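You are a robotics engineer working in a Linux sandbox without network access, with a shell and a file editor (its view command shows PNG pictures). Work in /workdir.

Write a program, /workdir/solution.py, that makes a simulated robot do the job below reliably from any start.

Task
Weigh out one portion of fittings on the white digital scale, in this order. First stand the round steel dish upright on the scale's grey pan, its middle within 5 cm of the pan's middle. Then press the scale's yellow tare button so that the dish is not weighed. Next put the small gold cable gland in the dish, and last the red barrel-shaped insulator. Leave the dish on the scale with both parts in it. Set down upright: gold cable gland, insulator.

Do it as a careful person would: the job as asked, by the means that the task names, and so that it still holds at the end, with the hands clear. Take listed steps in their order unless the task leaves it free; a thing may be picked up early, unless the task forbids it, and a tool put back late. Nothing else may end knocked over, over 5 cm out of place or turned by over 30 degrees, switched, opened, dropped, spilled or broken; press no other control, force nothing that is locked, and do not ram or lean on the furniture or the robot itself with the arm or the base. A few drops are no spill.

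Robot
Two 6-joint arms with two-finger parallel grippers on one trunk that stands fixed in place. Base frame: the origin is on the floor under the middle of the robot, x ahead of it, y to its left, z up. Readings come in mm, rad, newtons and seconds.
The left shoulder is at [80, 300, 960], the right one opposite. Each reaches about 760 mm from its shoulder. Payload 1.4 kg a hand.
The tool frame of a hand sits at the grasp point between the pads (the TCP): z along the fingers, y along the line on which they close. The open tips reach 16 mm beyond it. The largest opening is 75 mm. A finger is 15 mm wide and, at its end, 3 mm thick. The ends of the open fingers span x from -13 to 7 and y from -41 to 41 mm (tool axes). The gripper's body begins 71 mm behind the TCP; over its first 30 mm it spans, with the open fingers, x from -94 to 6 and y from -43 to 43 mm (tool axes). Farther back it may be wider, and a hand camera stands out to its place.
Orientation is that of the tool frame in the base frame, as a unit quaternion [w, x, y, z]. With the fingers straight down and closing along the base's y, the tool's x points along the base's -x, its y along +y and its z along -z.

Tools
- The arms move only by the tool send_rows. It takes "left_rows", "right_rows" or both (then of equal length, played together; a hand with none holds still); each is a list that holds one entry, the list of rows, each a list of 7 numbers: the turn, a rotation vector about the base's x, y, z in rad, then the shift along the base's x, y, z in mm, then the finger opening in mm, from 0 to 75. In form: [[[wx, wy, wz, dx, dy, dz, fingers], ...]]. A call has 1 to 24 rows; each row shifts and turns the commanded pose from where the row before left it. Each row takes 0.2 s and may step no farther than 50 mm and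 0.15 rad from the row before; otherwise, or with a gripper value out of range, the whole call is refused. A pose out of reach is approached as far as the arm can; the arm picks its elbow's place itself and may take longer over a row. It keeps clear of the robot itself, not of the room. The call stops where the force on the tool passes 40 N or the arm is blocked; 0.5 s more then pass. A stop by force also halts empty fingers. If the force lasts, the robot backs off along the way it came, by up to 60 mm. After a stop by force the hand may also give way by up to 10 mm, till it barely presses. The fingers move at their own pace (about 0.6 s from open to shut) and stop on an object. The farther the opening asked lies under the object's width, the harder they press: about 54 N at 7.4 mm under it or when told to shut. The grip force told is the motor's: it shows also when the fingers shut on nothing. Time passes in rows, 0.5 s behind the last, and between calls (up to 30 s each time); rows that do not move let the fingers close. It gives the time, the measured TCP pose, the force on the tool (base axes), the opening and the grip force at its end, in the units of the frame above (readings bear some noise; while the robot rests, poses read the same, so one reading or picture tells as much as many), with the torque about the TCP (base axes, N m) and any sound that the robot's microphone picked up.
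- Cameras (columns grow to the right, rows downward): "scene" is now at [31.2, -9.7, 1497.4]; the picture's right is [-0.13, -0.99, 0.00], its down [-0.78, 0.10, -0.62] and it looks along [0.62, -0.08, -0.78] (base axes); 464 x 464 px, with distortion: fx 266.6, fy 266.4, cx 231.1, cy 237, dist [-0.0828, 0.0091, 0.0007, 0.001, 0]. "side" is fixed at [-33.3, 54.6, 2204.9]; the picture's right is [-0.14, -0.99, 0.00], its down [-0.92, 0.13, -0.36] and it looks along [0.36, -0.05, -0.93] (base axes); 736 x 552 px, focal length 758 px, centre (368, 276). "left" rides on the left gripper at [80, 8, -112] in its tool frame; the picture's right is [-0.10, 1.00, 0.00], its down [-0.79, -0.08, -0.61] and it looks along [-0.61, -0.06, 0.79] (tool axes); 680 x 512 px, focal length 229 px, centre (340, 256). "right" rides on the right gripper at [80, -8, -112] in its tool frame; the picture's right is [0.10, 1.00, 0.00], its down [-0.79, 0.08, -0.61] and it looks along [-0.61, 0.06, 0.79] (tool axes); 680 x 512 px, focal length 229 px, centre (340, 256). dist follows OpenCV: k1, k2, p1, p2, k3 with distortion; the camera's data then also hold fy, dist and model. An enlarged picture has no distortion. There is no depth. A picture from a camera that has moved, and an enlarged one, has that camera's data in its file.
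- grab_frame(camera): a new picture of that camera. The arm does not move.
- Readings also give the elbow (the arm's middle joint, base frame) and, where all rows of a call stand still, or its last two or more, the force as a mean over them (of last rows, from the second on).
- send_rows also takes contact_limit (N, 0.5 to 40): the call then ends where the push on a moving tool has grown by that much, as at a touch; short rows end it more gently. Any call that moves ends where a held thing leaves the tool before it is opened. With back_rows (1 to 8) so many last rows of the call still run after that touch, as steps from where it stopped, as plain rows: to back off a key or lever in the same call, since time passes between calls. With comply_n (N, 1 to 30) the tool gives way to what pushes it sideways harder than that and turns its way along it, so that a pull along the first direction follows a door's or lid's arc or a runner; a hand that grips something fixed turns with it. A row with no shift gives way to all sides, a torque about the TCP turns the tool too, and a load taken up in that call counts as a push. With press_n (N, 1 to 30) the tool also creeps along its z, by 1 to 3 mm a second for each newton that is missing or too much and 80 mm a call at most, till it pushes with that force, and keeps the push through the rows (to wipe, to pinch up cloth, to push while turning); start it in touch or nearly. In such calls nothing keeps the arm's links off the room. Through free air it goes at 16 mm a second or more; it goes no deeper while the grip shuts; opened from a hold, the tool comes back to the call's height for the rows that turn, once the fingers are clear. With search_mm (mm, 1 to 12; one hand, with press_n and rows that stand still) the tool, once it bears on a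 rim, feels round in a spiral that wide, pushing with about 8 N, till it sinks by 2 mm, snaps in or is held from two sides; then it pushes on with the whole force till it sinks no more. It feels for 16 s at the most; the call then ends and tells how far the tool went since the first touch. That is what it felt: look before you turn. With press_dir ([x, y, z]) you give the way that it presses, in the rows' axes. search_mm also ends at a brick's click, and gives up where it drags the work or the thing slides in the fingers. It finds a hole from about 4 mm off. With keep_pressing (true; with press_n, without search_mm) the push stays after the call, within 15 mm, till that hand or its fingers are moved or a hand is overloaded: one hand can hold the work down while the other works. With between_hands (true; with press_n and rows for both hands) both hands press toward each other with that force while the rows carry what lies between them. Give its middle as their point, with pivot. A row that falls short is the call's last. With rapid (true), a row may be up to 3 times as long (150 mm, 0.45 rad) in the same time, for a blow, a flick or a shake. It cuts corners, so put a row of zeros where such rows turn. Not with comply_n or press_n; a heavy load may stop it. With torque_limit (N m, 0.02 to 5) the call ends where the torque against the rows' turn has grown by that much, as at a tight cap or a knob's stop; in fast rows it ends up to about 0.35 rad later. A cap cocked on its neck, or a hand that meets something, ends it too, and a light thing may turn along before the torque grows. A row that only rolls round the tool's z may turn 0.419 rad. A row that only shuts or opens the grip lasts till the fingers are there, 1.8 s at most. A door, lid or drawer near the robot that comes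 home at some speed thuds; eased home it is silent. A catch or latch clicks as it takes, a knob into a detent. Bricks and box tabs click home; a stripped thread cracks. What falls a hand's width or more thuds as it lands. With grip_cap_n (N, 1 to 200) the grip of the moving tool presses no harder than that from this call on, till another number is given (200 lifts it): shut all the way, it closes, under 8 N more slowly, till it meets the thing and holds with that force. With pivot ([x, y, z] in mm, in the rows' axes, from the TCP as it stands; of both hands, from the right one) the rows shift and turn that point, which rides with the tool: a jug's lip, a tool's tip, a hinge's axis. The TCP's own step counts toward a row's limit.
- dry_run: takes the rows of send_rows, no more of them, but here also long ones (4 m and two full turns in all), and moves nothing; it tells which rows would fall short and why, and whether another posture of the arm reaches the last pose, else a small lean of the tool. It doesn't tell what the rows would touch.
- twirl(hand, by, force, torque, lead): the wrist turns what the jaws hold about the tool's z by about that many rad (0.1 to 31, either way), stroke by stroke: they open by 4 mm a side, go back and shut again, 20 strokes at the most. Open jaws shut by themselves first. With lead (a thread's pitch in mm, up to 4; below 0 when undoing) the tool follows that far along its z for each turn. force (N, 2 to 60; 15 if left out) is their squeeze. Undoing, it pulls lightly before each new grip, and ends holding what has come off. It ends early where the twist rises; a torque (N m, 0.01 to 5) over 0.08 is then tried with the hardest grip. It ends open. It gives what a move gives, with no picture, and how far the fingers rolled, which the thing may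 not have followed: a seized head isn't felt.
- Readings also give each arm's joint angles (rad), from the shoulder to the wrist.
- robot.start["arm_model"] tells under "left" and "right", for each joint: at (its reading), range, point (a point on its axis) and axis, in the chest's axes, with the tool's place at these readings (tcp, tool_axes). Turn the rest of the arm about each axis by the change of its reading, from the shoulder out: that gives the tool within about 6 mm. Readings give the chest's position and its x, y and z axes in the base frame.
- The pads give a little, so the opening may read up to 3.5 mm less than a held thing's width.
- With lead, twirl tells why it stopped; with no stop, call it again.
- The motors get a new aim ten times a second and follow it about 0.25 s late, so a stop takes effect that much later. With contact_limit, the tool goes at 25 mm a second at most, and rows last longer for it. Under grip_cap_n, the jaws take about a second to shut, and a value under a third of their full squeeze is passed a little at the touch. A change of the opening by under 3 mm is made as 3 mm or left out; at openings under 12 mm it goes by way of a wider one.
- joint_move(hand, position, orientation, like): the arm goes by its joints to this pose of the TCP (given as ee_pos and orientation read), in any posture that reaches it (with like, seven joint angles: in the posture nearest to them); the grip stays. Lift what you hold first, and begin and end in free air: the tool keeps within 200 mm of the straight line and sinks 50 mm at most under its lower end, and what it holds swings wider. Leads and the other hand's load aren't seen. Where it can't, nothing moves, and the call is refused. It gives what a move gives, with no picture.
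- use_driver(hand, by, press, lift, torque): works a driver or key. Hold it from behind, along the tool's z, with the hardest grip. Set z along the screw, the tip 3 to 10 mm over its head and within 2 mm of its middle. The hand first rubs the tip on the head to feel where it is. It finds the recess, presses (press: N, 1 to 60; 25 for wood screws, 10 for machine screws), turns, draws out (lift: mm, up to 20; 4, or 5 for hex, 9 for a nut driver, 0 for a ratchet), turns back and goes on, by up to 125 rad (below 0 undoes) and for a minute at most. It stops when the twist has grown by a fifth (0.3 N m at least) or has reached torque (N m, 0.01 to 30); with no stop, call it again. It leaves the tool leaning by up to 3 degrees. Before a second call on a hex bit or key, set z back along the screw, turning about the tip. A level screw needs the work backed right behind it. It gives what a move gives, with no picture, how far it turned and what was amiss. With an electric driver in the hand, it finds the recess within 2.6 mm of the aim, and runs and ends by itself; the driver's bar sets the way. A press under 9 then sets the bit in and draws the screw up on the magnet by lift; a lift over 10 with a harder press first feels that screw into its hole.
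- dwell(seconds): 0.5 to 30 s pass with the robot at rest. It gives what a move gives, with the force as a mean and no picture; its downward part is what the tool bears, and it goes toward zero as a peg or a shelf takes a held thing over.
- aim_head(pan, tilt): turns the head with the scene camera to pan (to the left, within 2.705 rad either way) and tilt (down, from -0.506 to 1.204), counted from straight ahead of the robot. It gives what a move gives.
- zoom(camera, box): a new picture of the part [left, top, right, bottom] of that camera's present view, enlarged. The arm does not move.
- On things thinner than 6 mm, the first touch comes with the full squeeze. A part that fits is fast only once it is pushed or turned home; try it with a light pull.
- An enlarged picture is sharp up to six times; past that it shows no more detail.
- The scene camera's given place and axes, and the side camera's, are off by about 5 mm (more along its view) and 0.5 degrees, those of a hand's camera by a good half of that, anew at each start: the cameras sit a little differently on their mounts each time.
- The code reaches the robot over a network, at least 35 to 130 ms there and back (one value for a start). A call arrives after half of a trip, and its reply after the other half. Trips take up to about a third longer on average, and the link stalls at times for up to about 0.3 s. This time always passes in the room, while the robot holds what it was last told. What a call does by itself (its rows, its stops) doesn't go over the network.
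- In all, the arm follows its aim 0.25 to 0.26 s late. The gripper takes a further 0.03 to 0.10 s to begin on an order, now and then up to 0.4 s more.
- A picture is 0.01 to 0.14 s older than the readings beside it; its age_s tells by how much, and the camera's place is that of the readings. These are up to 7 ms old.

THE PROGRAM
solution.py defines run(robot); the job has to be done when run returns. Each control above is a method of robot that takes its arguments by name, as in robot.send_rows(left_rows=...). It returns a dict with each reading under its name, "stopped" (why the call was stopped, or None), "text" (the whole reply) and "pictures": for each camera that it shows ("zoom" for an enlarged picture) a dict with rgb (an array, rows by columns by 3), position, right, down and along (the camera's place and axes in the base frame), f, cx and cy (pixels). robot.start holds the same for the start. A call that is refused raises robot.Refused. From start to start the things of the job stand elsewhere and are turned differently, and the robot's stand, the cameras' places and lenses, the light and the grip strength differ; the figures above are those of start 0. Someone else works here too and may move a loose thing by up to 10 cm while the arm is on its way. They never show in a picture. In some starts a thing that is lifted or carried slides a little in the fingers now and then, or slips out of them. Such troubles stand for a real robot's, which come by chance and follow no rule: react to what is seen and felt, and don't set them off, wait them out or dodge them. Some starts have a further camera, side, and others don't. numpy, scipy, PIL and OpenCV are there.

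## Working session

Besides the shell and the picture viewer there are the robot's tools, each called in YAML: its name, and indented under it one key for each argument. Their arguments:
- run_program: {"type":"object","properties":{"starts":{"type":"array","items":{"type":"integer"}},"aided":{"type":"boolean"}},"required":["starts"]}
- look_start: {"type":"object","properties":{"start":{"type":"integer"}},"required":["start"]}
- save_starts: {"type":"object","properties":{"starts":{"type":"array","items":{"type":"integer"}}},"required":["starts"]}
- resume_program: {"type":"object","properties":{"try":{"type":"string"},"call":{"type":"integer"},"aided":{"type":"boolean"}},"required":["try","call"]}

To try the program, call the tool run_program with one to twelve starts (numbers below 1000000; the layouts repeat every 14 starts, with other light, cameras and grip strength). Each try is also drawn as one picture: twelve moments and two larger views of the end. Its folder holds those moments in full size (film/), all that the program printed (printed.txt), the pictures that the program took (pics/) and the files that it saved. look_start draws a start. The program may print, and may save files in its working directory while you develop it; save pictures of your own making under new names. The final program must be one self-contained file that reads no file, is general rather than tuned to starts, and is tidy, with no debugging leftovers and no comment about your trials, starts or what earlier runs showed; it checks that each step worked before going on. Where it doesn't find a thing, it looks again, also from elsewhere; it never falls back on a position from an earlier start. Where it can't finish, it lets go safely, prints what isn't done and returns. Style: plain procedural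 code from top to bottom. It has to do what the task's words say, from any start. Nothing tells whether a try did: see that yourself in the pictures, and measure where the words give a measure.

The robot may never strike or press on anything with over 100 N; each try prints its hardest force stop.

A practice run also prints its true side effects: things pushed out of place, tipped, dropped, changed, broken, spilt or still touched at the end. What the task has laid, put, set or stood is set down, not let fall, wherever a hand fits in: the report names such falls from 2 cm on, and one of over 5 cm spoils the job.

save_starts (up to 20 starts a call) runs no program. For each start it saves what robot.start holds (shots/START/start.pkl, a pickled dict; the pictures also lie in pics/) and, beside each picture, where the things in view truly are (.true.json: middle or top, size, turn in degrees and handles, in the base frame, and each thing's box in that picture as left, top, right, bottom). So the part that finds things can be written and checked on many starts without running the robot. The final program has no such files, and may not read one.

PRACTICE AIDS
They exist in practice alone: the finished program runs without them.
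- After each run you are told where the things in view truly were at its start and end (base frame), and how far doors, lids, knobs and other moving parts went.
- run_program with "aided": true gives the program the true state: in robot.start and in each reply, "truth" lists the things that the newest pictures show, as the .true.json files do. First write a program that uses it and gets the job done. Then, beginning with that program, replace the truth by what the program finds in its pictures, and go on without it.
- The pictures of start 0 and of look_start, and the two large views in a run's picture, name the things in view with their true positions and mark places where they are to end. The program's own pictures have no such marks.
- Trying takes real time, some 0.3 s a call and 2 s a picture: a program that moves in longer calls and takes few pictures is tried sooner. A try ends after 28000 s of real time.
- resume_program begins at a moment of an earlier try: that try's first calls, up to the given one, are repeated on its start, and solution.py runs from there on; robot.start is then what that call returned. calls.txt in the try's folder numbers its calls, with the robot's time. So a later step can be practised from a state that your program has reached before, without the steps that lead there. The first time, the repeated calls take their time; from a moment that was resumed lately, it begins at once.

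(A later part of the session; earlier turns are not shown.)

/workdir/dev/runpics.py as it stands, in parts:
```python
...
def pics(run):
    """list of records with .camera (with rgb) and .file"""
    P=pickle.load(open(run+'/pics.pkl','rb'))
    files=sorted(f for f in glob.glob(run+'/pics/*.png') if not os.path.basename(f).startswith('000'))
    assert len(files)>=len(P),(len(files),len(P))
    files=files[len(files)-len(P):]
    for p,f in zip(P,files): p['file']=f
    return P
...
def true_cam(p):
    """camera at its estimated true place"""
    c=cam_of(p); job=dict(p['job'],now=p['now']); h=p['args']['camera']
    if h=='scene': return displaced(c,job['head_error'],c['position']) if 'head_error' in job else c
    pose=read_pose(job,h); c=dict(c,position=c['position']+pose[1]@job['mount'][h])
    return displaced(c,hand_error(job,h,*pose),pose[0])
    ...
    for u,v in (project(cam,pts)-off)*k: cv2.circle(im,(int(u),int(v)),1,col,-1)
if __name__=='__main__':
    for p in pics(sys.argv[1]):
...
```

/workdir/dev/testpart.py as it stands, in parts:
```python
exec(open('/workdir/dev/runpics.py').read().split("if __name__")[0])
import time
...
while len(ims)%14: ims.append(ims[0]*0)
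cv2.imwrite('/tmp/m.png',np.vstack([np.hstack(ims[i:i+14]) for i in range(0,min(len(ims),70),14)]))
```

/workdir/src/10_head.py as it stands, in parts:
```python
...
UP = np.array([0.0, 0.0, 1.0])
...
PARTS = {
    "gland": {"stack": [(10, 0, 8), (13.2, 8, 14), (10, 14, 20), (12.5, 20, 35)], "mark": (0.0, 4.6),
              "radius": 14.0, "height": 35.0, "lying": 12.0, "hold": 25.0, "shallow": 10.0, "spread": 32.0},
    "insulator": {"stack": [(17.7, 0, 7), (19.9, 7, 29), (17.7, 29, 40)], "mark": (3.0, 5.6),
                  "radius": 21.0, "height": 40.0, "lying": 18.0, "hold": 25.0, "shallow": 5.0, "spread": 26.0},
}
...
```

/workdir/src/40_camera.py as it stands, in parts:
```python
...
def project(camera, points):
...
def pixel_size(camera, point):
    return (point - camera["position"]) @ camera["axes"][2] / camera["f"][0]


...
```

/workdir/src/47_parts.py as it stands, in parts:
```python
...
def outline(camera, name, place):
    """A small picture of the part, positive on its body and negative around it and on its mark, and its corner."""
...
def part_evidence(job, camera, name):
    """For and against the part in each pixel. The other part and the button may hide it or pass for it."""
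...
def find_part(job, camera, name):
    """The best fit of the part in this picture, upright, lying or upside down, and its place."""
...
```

```bash
cd /workdir; for s in 12 25; do echo == $s; grep -n -B4 -A3 "held thing" runs/009_start$s/log.txt | grep -v "^[0-9]*-.*!" | cut -c1-190 | head -9; grep -A60 "held thing" runs/009_start$s/log.txt | grep "@@\|< things" | head -3 | cut -c1-330; done; echo; grep -E "^> |< things|^  > " runs/009_start23/log.txt | grep -v "find \|survey" | cut -c1-330; tail -qn1 runs/009*/log.txt
```

```text
== 12
326-    #136 t196.9 r 3 true [456.6  34.4 889.6] lag [ 1.2 -1.   4.7] [ 0.4 -0.5 -0.1] F [0.5, -0.1, 2.6] gap 66.4 0.1   
327-    #137 t197.6 r 1 true [454.6  33.3 883.9] lag [ 0.  -0.7  3.9] [ 0.3 -0.4 -0. ] F [-1.8, -3.1, -0.2] gap 66.4 0.0   
328-    #138 t199.2 r 4 true [454.5  33.2 883.1] lag [-0.1 -0.9  3.1] [ 0.2 -0.3 -0. ] F [-3.6, -2.4, 0.3] gap 38.0 54.9   
329-    @@ busbar insulator [456.2  29.5 880. ] tilt 0 yaw 117.0 moved [ 0. -2.  0.] from tcp [ 1.7 -3.7 -3.1]
330:    #139 t201.9 r 8 true [457.4  34.6 926.7] lag [ -1.6  -1.2 -10.1] [-0.5  0.7 -0.1] F [0.2, -0.6, -0.2] gap 0.0 40.6 stopped in row 8 (right hand): the held thing left the tool; the co
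331:  !  take Trouble('the right hand was stopped: stopped in row 8 (right hand): the held thing left the tool; the commanded pose is now the measured one')
332:!  move_part Trouble('the right hand was stopped: stopped in row 8 (right hand): the held thing left the tool; the commanded pose is now the measured one')
333-> park left
334-> park right
< things dish: [663.1 -65.8 978. ] [0. 0. 1.] err [ 2.4 -0.4  0. ] gland: [669.6 -30.8 988.5] [0. 0. 1.] err [2.1 0.6 0.5] insulator: [456.6  30.1 880. ] [0. 0. 1.] err [0.4 0.6 0. ]
    @@ busbar insulator [457.2  29.5 920. ] tilt 1 yaw 117.0 moved [ 0.  0. 40.] from tcp [ 0.8 -0.1 36.6]
    @@ busbar insulator [ 598.7  -69.7 1052. ] tilt 1 yaw 100.0 moved [ 141. -100.  132.] from tcp [ 142.1 -100.3  127.6]
== 25
114-    @@ steel parts dish [576.8  63.8 916. ] tilt 3 yaw -164.0 moved [ 0.  2. 33.] from tcp [ 57.7 -37.8  13.6]
115-    #44 t53.6 r 11 true [519.6 103.9 938.5] lag [-10.2  -4.4 -43.4] [-3.1  5.8  0.3] F [0.2, 1.3, -5.9] gap 5.3 51.2   
116-  > set_down
117-    @@ steel parts dish [631.9  36.9 881. ] tilt 0 yaw 177.0 moved [ 55. -27. -35.] from tcp [112.3 -67.  -57.5]
118:    #45 t58.6 r 24 true [ 584.7  -55.3 1074.7] lag [-21.4  81.1  -7.9] [0.4 1.3 7.9] F [-1.7, -1.6, -1.4] gap 0.0 39.0 stopped in row 20 (right hand): the held thing left the tool; the c
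119:  !  set_down Trouble('the right hand was stopped: stopped in row 20 (right hand): the held thing left the tool; the commanded pose is now the measured one')
120:!  stand_dish Trouble('the right hand was stopped: stopped in row 20 (right hand): the held thing left the tool; the commanded pose is now the measured one')
121-> park left
122-> park right
< things dish: [635.   37.6 881. ] [0. 0. 1.] err [3.1 0.7 0. ] gland: [ 402.7 -247.7  877.5] [0. 0. 1.] err [-0.1  0.1  0.5] insulator: [ 421.5 -114.1  880. ] [0. 0. 1.] err [0.2 0.6 0. ]
    @@ steel parts dish [635.9  39.9 926. ] tilt 1 yaw 178.0 moved [ 3.  3. 44.] from tcp [ 48.1 -49.7  22.2]
    @@ steel parts dish [ 637.6 -183.1 1027. ] tilt 1 yaw 171.0 moved [   1. -223.  101.] from tcp [  47.6 -274.9   77. ]

> get_bearings
  > park left
  > park right
  > aim_head
  > find_scale
  > counter_front
  < things dish: [470.  78. 881.] [0. 0. 1.] err [-0.1  1.9  0. ] gland: [ 423.6 -217.2  877.5] [0. 0. 1.] err [-0.3  0.7  0.5] insulator: [431.  -68.4 880. ] [0. 0. 1.] err [0.1 1.5 0. ]
  > find_clutter
> park left
> park right
< things dish: [470.  78. 881.] [0. 0. 1.] err [-0.1  1.9  0. ] gland: [ 423.6 -217.2  877.5] [0. 0. 1.] err [-0.3  0.7  0.5] insulator: [431.  -68.4 880. ] [0. 0. 1.] err [0.  1.5 0. ]
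> park left
> park right
> steps_left
> stand_dish
  > plan_dish
  > take
  > set_down
> park left
> park right
< things dish: [ 652.9 -251.5  978. ] [0. 0. 1.] err [ 2.  -1.6  0. ] gland: [ 423.6 -217.1  877.5] [0. 0. 1.] err [-0.3  0.7  0.5] insulator: [431.  -68.4 880. ] [0. 0. 1.] err [0.1 1.5 0. ]
> park left
> park right
> steps_left
> tare
  > plan_press
  > calibrate right
  > learn_from_panel right
  > learn_from_panel right
  > park right
  > shows_zero
> park left
> park right
< things dish: [ 653.3 -251.3  978. ] [0. 0. 1.] err [ 2.4 -1.4  0. ] gland: [ 423.6 -217.2  877.5] [0. 0. 1.] err [-0.3  0.7  0.5] insulator: [431.  -68.4 880. ] [0. 0. 1.] err [0.  1.5 0. ]
> park left
> park right
> steps_left
> park left
> park right
> steps_left
> move_part gland
  > plan_part gland
  > plan_part gland
  > take
  > set_down
> park left
> park right
< things dish: [ 653.9 -251.5  978. ] [0. 0. 1.] err [ 3.  -1.6  0. ] gland: [ 678.4 -271.7  988.5] [0. 0. 1.] err [ 2.5 -0.7  0.5] insulator: [431.  -68.4 880. ] [0. 0. 1.] err [0.  1.4 0. ]
> park left
> park right
> steps_left
> park left
> park right
> steps_left
> move_part insulator
  > plan_part insulator
  > plan_part insulator
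  > take
  > set_down
> park left
> park right
< things dish: [ 654.1 -251.5  978. ] [0. 0. 1.] err [ 3.2 -1.6  0. ] insulator: [ 640. -242.  991.] [0. 0. 1.] err [ 3.1 -1.1  0. ]
> park left
> park right
> steps_left
> park left
> park right
< things dish: [ 653.7 -251.5  978. ] [0. 0. 1.] err [ 2.8 -1.6  0. ] insulator: [ 639.9 -242.   991. ] [0. 0. 1.] err [ 3. -1.  0.]
> calibrate left
  > mount_error
  > learn_from_panel left
  > learn_from_panel left
  > learn_from_panel left
> learn_from_panel left
> calibrate left
> learn_from_panel left
> calibrate left
> learn_from_panel left
> park left
> calibrate right
> learn_from_panel right
> calibrate right
> learn_from_panel right
> calibrate right
> learn_from_panel right
> park right
> steps_left
> let_go
real 405 s
real 342 s
real 331 s
real 440 s
real 319 s
real 382 s
real 324 s
real 350 s
```

View /workdir/runs/009_start23/film.png

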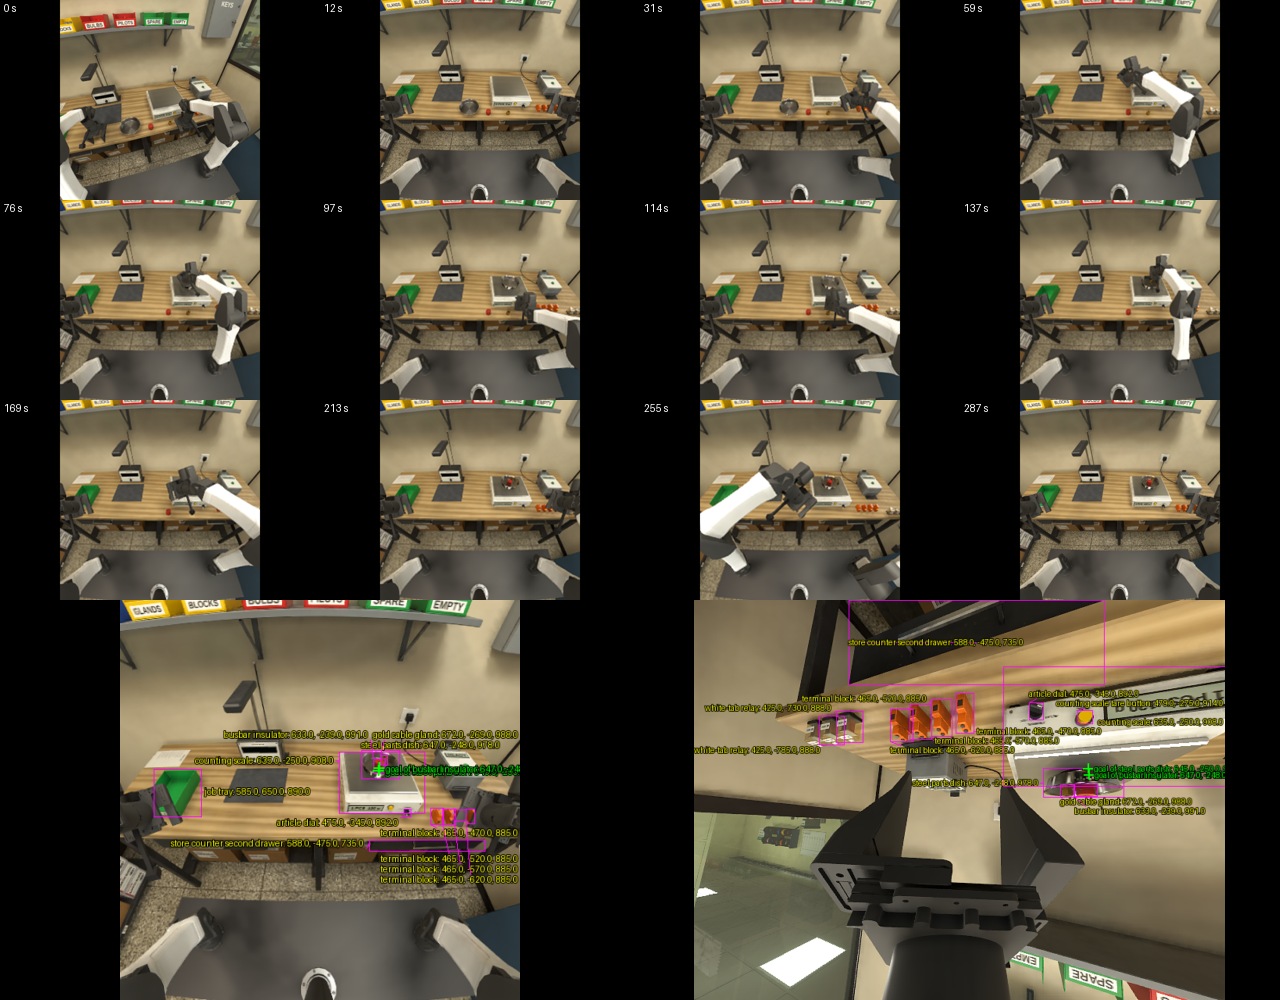

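```bash
cd /workdir && export OMP_NUM_THREADS=1 OPENBLAS_NUM_THREADS=1; cat > dev/final_view.py <<'EOF'
exec(open('/workdir/dev/runpics.py').read().split("if __name__")[0])
ims=[]
for run in sorted(sum([glob.glob(g) for g in sys.argv[1:]],[])):
    P=[p for p in pics(run) if 'box' in p['args'] and p['args']['box'][2]-p['args']['box'][0]<100]
    p=P[-1]; c=true_cam(p); job=p['job']; d=job['things']['dish'][0]
    h=int(62/pixel_size(c,d)); u,v=project(c,d+35*UP).astype(int)
    im=c['rgb'][...,::-1].copy(); e=np.repeat(((part_evidence(job,c,'gland')+1)*127).astype(np.uint8)[...,None],3,-1); t=''
    for name in PARTS:
        fit,place=find_part(job,c,name); t+='%.2f %s '%(fit,'-' if place is None else 'U' if place[1][2]>0.9 else 'D' if place[1][2]<-0.9 else 'L')
        if place is None: continue
        pic,corner=outline(c,name,place); cs,_=cv2.findContours((pic>0.5).astype(np.uint8),cv2.RETR_LIST,cv2.CHAIN_APPROX_NONE,offset=tuple(int(v) for v in corner)); cv2.drawContours(e,cs,-1,(0,200,0),1)
    cut=lambda a: cv2.resize(np.pad(a,((h,h),(h,h),(0,0)))[v:v+2*h,u:u+2*h],(180,180),interpolation=cv2.INTER_AREA)
    o=np.vstack([cut(im),cut(e)]); cv2.putText(o,run.split('start')[1]+' '+t,(2,12),0,0.45,(0,255,255),1); ims.append(o)
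n=min(8,len(ims))
while len(ims)%n: ims.append(ims[0]*0)
cv2.imwrite('/tmp/m.png',np.vstack([np.hstack(ims[i:i+n]) for i in range(0,len(ims),n)]))
EOF
python3 dev/final_view.py 'runs/009*'; for r in runs/009*; do echo $r $(grep -A0 "< plan_part\|< plan_dish" $r/log.txt | grep -o "foot: \[[^]]*\]" | uniq | tr '\n' ' '); grep "< things" $r/log.txt | tail -1 | sed 's/\[0. 0. 1.\]//g; s/err \[[^]]*\]//g' ; done
```

```text
runs/009_start12 foot: [655.7 -61.2 957. ] foot: [657.6 -34.9 971.6] foot: [638.7 -74.9 971. ] foot: [638.7 -74.7 971. ]
< things dish: [663.1 -66.2 978. ]   gland: [669.6 -30.7 988.5]   insulator: [646.  -74.9 991. ]  
runs/009_start20 foot: [ 624.4 -196. 957. ] foot: [ 652.1 -206.9 971. ] foot: [ 597.8 -186.7 971. ]
< things dish: [ 622.  -195.6  978. ]   gland: [ 656.7 -206.7  988.5]   insulator: [ 608.2 -184.1  991. ]  
runs/009_start22 foot: [ 636. -147.4 957. ] foot: [ 665.5 -166.4 971. ] foot: [ 615. -145.8 971. ]
< things dish: [ 641.  -145.8  978. ]   gland: [ 671.  -165.6  988.5]   insulator: [ 623.5 -143.5  991. ]  
runs/009_start23 foot: [ 648.9 -251.9 957. ] foot: [ 677.8 -271.9 971. ] foot: [ 629.5 -242.7 971. ]
< things dish: [ 653.7 -251.5  978. ]   insulator: [ 639.9 -242.   991. ]  
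runs/009_start24 foot: [ 646.3 -186.8 957. ] foot: [ 657.4 -151.9 971. ] foot: [ 632.4 -199.9 971. ]
< things dish: [ 653.7 -184.8  978. ]   gland: [ 664.9 -151.6  988.5]   insulator: [ 645.3 -196.2  991. ]  
runs/009_start25 foot: [ 631.6 -195.1 957. ] foot: [ 667.1 -205.6 971. ] foot: [ 611.6 -194.5 971. ]
< things dish: [ 637.  -194.5  978. ]   gland: [ 675.  -204.5  988.5]   insulator: [ 615. -195.  991.]  
runs/009_start27 foot: [ 687.3 -117.9 957. ] foot: [ 711. -144.6 972.3] foot: [ 669.2 -126.2 971. ]
< things dish: [ 693.6 -116.9  978. ]   gland: [ 719.4 -141.4  988.5]   insulator: [ 676.9 -123.   991. ]  
runs/009_start7 foot: [658. -60.6 957. ] foot: [655.8 -22.7 971.6] foot: [641. -71.5 971. ]
< things dish: [660.3 -54.4 978. ]   gland: [662.5 -21.6 988.5]   insulator: [643.  -71.7 991. ]  
```

View /tmp/m.png

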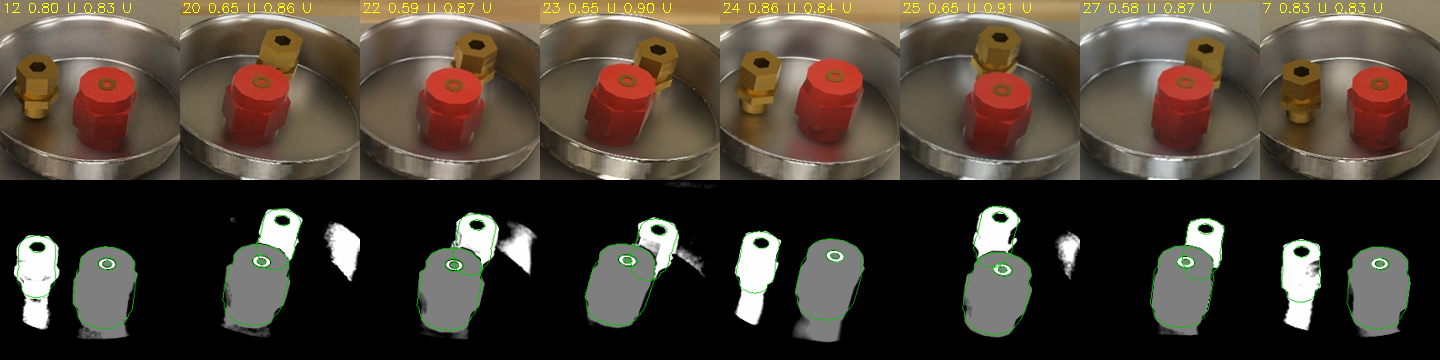

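```bash
cd /workdir; ls; ls src dev; wc -l src/*.py; cat dev/build.sh
```

```text
dev
pics
runs
shots
solution.py
src
start0
dev:
ba.py
base.py
build.sh
cam.py
colour.py
err.pkl
errfit.py
final_view.py
harness.py
inhand.py
kin.py
m1.png
m2.png
mont.py
obs.pkl
panel.py
runpics.py
skip.txt
src_v1
stiff.py
summ.py
testpart.py
testplan.py
testrim.py
tips.py

src:
10_head.py
20_motion.py
30_plan.py
40_camera.py
45_dish.py
47_parts.py
50_survey.py
60_steps.py
  214 src/10_head.py
  116 src/20_motion.py
  212 src/30_plan.py
  313 src/40_camera.py
   40 src/45_dish.py
  105 src/47_parts.py
  123 src/50_survey.py
  191 src/60_steps.py
 1314 total
cd /workdir; cat src/*.py > solution.py
[ "$1" = final ] || sed "s/@SKIP@/$(cat dev/skip.txt | tr '\n' ' ')/" dev/harness.py >> solution.py
python3 -c "import ast;ast.parse(open('solution.py').read())"
```

```bash
cd /workdir; cat src/10_head.py src/20_motion.py
```

```text
"""Weigh out one portion of fittings: dish on the scale, tare, then gland and insulator into the dish.

The scale's front panel is the landmark for everything. The head camera places the things
relative to it, and each hand camera uses it to learn where its hand truly is.
Lengths are in mm, in the base frame. A pose of a hand is a pair (position, rotation matrix).
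A place of a thing is a pair (middle of its underside, direction from there to its top).
"""
import cv2
import numpy as np
from scipy import ndimage
from scipy.optimize import least_squares
from scipy.spatial import cKDTree
from scipy.spatial.transform import Rotation

STEPS = {"dish": "stand the dish on the pan", "tare": "tare the scale",
         "gland": "stand the gland in the dish", "insulator": "stand the insulator in the dish"}
UP = np.array([0.0, 0.0, 1.0])
SIDE = {"left": 1, "right": -1}
COUNTER_Z = 860.0

# The arm: the place of its upright axis, its links, and its wrist's middle in tool axes.
ARM_X, ARM_Y, SHOULDER_Z, SHOULDER_OUT = 60.0, 300.0, 960.0, 20.0
UPPER_ARM, FOREARM, FOREARM_KINK, WRIST_LINK = 264.0, 252.2, 0.240, 74.0
WRIST = np.array([-44.0, 0.0, -166.3])
FINGERTIPS = np.array([[6.0, -38.8, 16.0], [6.0, 38.8, 16.0]])
HAND_CAMERA = np.array([80.0, 0.0, -112.0])
PRESS_POINT = np.array([-4.0, 0.0, 16.0])
OPEN = 75.0
JOINT_STIFFNESS = np.array([80.0, 80.0, 80.0, 10.0, 10.0, 10.0]) * 1000

# The scale, from the point of the counter under the middle of its front: x inward, y left, z up.
PAN = np.array([160.0, 0.0, 97.0])
BUTTON = np.array([-11.0, -25.0, 54.0])
BUTTON_BLOB = np.array([-6.4, -25.0, 54.0])
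SCREWS = np.array([[-0.5, y, z] for y in (138.0, -138.0) for z in (19.9, 71.4)])
FRAME_X, FRAME_Y, FRAME_Z = -1.9, (3.0, 138.0), (28.5, 62.5)
SCALE_BOXES = [((0, -150, 0), (300, 150, 82)), ((45, -125, 0), (275, 125, 97)),
               ((-22, -115, 10), (0, -80, 46)), ((-11, -37, 42), (0, -13, 66))]

# The dish. The parts are stacks of (radius, bottom, top) with a ring-shaped mark on the top.
RIM_RADIUS, RIM_Z, FLOOR_RADIUS, FLOOR_Z, WALL_FLARE = 75.0, 42.0, 64.0, 14.0, np.radians(20)
PARTS = {
    "gland": {"stack": [(10, 0, 8), (13.2, 8, 14), (10, 14, 20), (12.5, 20, 35)], "mark": (0.0, 4.6),
              "radius": 14.0, "height": 35.0, "lying": 12.0, "hold": 25.0, "shallow": 10.0, "spread": 32.0},
    "insulator": {"stack": [(17.7, 0, 7), (19.9, 7, 29), (17.7, 29, 40)], "mark": (3.0, 5.6),
                  "radius": 21.0, "height": 40.0, "lying": 18.0, "hold": 25.0, "shallow": 5.0, "spread": 26.0},
}
WEIGHTS = {"dish": 3.2, "gland": 0.8, "insulator": 1.0}
WIDTHS = {"dish": (1.0, 8.0), "gland": (16.0, 40.0), "insulator": (29.0, 46.0)}
NO_LOAD = np.zeros(3), np.zeros(3)
TRANSIT_Z = COUNTER_Z + 192


class Trouble(Exception):
    """A step did not go as planned and has to be tried again."""


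class Stuck(Exception):
    """The job cannot go on."""


# ---------------------------------------------------------------- geometry

def turn(vector):
    return Rotation.from_rotvec(vector).as_matrix()


def turn_between(start, end):
    return Rotation.from_matrix(end @ start.T).as_rotvec()


def yaw(angle):
    return turn(np.multiply.outer(angle, UP))


def level(angle):
    """Level unit vector(s) at this azimuth."""
    return np.stack([np.cos(angle), np.sin(angle), np.zeros_like(angle)], -1)


def leaning(heading, tilt):
    """Tool rotation(s) with the fingers closing level and leaning by tilt from straight down."""
    return yaw(heading) @ turn(np.multiply.outer(np.pi - tilt, [0.0, 1.0, 0.0]))


def grid(*axes):
    return [a.ravel() for a in np.meshgrid(*axes, indexing="ij")]


def apart(points, other):
    """Level distance(s)."""
    return np.linalg.norm((points - other)[..., :2], axis=-1)


def ramp(values, middle, width):
    """A soft step from 0 to 1."""
    return np.clip((values - middle) / width + 0.5, 0, 1)


def on_scale(scale, points):
    return scale[0] + np.asarray(points, float) @ scale[1].T


def tipped_to(axis):
    """A rotation that takes the upright to this axis."""
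    return yaw(np.arctan2(axis[1], axis[0])) @ turn([0.0, np.arccos(np.clip(axis[2], -1, 1)), 0.0])


def resting(name, spot, axis):
    """The place of a part that rests with its middle above this spot."""
    part = PARTS[name]
    half = part["height"] / 2
    return spot + (half * abs(axis[2]) + part["lying"] * np.hypot(*axis[:2])) * UP - half * axis, axis


def middle(name, place):
    return place[0] + place[1] * (PARTS[name]["height"] if name in PARTS else RIM_Z) / 2


# ---------------------------------------------------------------- the arm and its errors

def arm_base(hand):
    return np.array([ARM_X, SIDE[hand] * ARM_Y, SHOULDER_Z])


def azimuth(hand, point):
    offset = point - arm_base(hand)
    return np.arctan2(offset[..., 1], offset[..., 0])


def posture(hand, position, rotation):
    """Joint angles for the pose(s), and by how many rad the tightest joint is within its range."""
    wrist = position + rotation @ WRIST - arm_base(hand)
    swing = np.arctan2(wrist[..., 1], wrist[..., 0])
    local = yaw(-swing) @ rotation
    pitch = np.arctan2(local[..., 0, 2], local[..., 2, 2]) % (2 * np.pi)
    sideways = -np.arcsin(np.clip(local[..., 1, 2], -1, 1))
    roll = np.arctan2(local[..., 1, 0], local[..., 1, 1])
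    out = np.hypot(wrist[..., 0], wrist[..., 1]) - SHOULDER_OUT - WRIST_LINK * np.sin(pitch)
    high = wrist[..., 2] - WRIST_LINK * np.cos(pitch)
    bend = np.arccos(np.clip((out ** 2 + high ** 2 - UPPER_ARM ** 2 - FOREARM ** 2)
                             / (2 * UPPER_ARM * FOREARM), -1, 1))
    shoulder = np.arctan2(out, high) - np.arctan2(FOREARM * np.sin(bend), UPPER_ARM + FOREARM * np.cos(bend))
    nod = pitch - shoulder - bend - FOREARM_KINK
    room = np.min([1.6 - abs(swing), shoulder + 0.9, 1.9 - shoulder, bend - 0.27, 2.7 - bend,
                   1.45 - abs(nod), 1.35 - abs(sideways), 1.95 - abs(roll)], 0)
    return np.stack([swing, shoulder, bend, nod, sideways, roll], -1), room


def pose_from(hand, angles):
    swing, shoulder, bend, nod, sideways, roll = angles
    pitches = np.cumsum([shoulder, bend, FOREARM_KINK + nod])
    links = np.array([UPPER_ARM, FOREARM, WRIST_LINK])
    wrist = arm_base(hand) + (SHOULDER_OUT + links @ np.sin(pitches)) * level(swing) + links @ np.cos(pitches) * UP
    rotation = yaw(swing) @ turn([0, pitches[2], 0]) @ turn([sideways, 0, 0]) @ yaw(roll)
    return wrist - rotation @ WRIST, rotation


def error_basis(hand, position, rotation):
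    """The tool's turn and shift (rows) per joint offset, base shift and tool error (columns)."""
    (swing, shoulder, bend, nod, _, _), _ = posture(hand, position, rotation)
    ahead, across = level(swing), level(swing + np.pi / 2)
    pitch = shoulder + bend + FOREARM_KINK + nod
    top = arm_base(hand) + SHOULDER_OUT * ahead
    elbow = top + UPPER_ARM * (np.sin(shoulder) * ahead + np.cos(shoulder) * UP)
    wrist = position + rotation @ WRIST
    joints = [(arm_base(hand), UP), (top, across), (elbow, across),
              (wrist - WRIST_LINK * (np.sin(pitch) * ahead + np.cos(pitch) * UP), across),
              (wrist, np.cos(pitch) * ahead - np.sin(pitch) * UP), (wrist, rotation[:, 2])]
    columns = [np.r_[axis, np.cross(axis, position - point)] for point, axis in joints]
    columns += [np.r_[0, 0, 0, axis] for axis in np.r_[np.eye(3), rotation.T]]
    columns += [np.r_[axis, 0, 0, 0] for axis in rotation.T]
    return np.array(columns).T


def braced(hand, pose, force, point=(0, 0, 0)):
    """The command under which the soft joints hold this pose and exert a force at a point (in tool axes)."""
    torques = np.r_[np.cross(pose[1] @ point, force), force] @ error_basis(hand, *pose)[:, :6]
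    return pose_from(hand, posture(hand, *pose)[0] + torques / JOINT_STIFFNESS)


ERROR_SPREAD = np.array([0.015, 0.012, 0.012, 0.03, 0.03, 0.03] + [7.0] * 3 + [2.0] * 3 + [0.012] * 3)
PLAY = np.array([0.003] * 3 + [0.9] * 3)


def hand_error(job, hand, position, rotation):
    """Turn about the TCP and shift from a pose as read to the true one, by the panel views so far."""
    weight, evidence = np.diag(ERROR_SPREAD ** -2), np.zeros(len(ERROR_SPREAD))
    for basis, error, information in job["views"][hand]:
        weight = weight + basis.T @ information @ basis
        evidence = evidence + basis.T @ information @ error
    return error_basis(hand, position, rotation) @ np.linalg.solve(weight, evidence)


def read_pose(job, hand):
    w, x, y, z = job["now"][hand + "_orientation"]
    return np.array(job["now"][hand + "_ee_pos"], float), Rotation.from_quat([x, y, z, w]).as_matrix()


def true_pose(job, hand):
    position, rotation = read_pose(job, hand)
    error = hand_error(job, hand, position, rotation)
    return position + error[3:], turn(error[:3]) @ rotation


def as_read(job, hand, position, rotation):
    """What the readings show when the tool truly has this pose."""
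    read = position, rotation
    for _ in range(3):
        error = hand_error(job, hand, *read)
        read = position - error[3:], turn(-error[:3]) @ rotation
    return read


# ---------------------------------------------------------------- moving

def within_reach(hand, position, rotation, bend=0.27):
    """The pose, drawn in until the elbow has this bend, and leaned forward as far as the wrist needs."""
    heading = azimuth(hand, position)
    tries = position - np.arange(0, 200, 1.0)[:, None] * level(heading)
    for lean in np.radians(np.arange(0, 120, 1.5)):
        leaned = turn(-lean * level(heading + np.pi / 2)) @ rotation
        angles, _ = posture(hand, tries, leaned)
        k = np.argmax(angles[:, 2] > bend)
        if angles[k, 2] > bend and angles[k, 3] < 1.52:
            break
    return tries[k], leaned


def route(hand, start, end, step):
    """Poses from start to end, swinging about the arm's base, with a soft start and stop."""
    base = arm_base(hand)
    ends = np.array([np.r_[azimuth(hand, position), apart(position, base), position[2] - base[2],
                           posture(hand, position, rotation)[0]] for position, rotation in (start, end)])
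    change = ends[1] - ends[0]
    length = np.linalg.norm(change[1:3]) + abs(change[0]) * ends[:, 1].max()
    angle = abs(change[3]) + np.linalg.norm([change[4:7].sum(), change[7], change[8]])
    count = int(np.ceil(1.5 * max(length / step, angle / min(0.12, step / 150), 0.1)))
    poses = []
    for t in np.arange(1, count + 1) / count:
        swing, out, high, *angles = ends[0] + t * t * (3 - 2 * t) * change
        poses.append(within_reach(hand, base + out * level(swing) + high * UP, pose_from(hand, angles)[1]))
    return poses


def play(job, hand, poses, **options):
    """Lead the commanded pose through these poses. Returns why the robot stopped early, or None."""
    rows = []
    for position, rotation in poses:
        shift, twist = position - job["aim"][hand][0], turn_between(job["aim"][hand][1], rotation)
        count = int(np.ceil(max(np.linalg.norm(shift) / 48, np.linalg.norm(twist) / 0.14, 0.1)))
        rows += [[float(v) for v in np.r_[twist / count, shift / count, job["grip"][hand]]]] * count
        job["aim"][hand] = position, rotation
    for first in range(0, len(rows), 24):
        job["now"] = job["robot"].send_rows(**{hand + "_rows": [rows[first:first + 24]]}, **options)
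        if job["now"]["stopped"]:
            job["aim"][hand] = read_pose(job, hand)
            return job["now"]["stopped"]
    return None


def travel(job, hand, *poses, step=35.0):
    """Go through true poses in free air."""
    path = [job["aim"][hand]]
    for pose in poses:
        target = within_reach(hand, *as_read(job, hand, *pose))
        path += route(hand, path[-1], braced(hand, target, *job["load"][hand]), step)
    stopped = play(job, hand, path[1:])
    if stopped:
        raise Trouble(f"the {hand} hand was stopped: {stopped}")


def nudge(job, hand, shift, twist=(0, 0, 0), step=10.0, **options):
    """Shift and turn the commanded pose along a straight line."""
    position, rotation = job["aim"][hand]
    count = int(np.ceil(max(np.linalg.norm(shift) / step, np.linalg.norm(twist) / 0.06, 0.1)))
    shares = np.arange(1, count + 1) / count
    return play(job, hand, [(position + s * np.asarray(shift), turn(s * np.asarray(twist)) @ rotation)
                            for s in shares], **options)


def settle(job, hand, position, rotation, within=1.5):
    """Go straight to a near true pose and work off the lag of the soft joints."""
    target = within_reach(hand, *as_read(job, hand, position, rotation))
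    for _ in range(10):
        now = read_pose(job, hand)
        shift, twist = target[0] - now[0], turn_between(now[1], target[1])
        if np.linalg.norm(shift) < within and np.linalg.norm(twist) < 0.012:
            return
        if np.linalg.norm(job["aim"][hand][0] - braced(hand, now, *job["load"][hand])[0]) > 30:
            raise Trouble(f"the {hand} hand is held up")
        stopped = nudge(job, hand, shift, twist)
        if stopped:
            raise Trouble(f"the {hand} hand was stopped: {stopped}")


def set_grip(job, hand, opening, **options):
    job["grip"][hand] = opening
    play(job, hand, [job["aim"][hand]] * 4, **options)
    return job["now"][hand + "_finger_gap"]


def raised(hand, pose, height):
    """The pose at another height, with the elbow no straighter than it is."""
    bend = np.clip(posture(hand, *pose)[0][2], 0.27, 0.75)
    return within_reach(hand, np.r_[pose[0][:2], height], pose[1], bend)


def hover(job, hand, pose, step=35.0):
    """Rise, cross above everything and come down to this pose."""
    here = true_pose(job, hand)
    travel(job, hand, raised(hand, here, max(here[0][2], TRANSIT_Z)),
           raised(hand, pose, max(pose[0][2], TRANSIT_Z)), pose, step=step)


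def relax(job, hand):
    """Take the spring out of the joints by commanding the pose that the tool has."""
    position, rotation = read_pose(job, hand)
    nudge(job, hand, position - job["aim"][hand][0], turn_between(job["aim"][hand][1], rotation))


def park(job, hand, outward=0.45):
    """Lift the hand and take it out of the head camera's way."""
    heading = SIDE[hand] * outward
    rest = arm_base(hand) + 260 * level(heading) + 110 * UP, leaning(heading, np.radians(45))
    here = true_pose(job, hand)
    if np.linalg.norm(here[0] - rest[0]) > 25:
        travel(job, hand, raised(hand, here, max(here[0][2], TRANSIT_Z)), rest)
```

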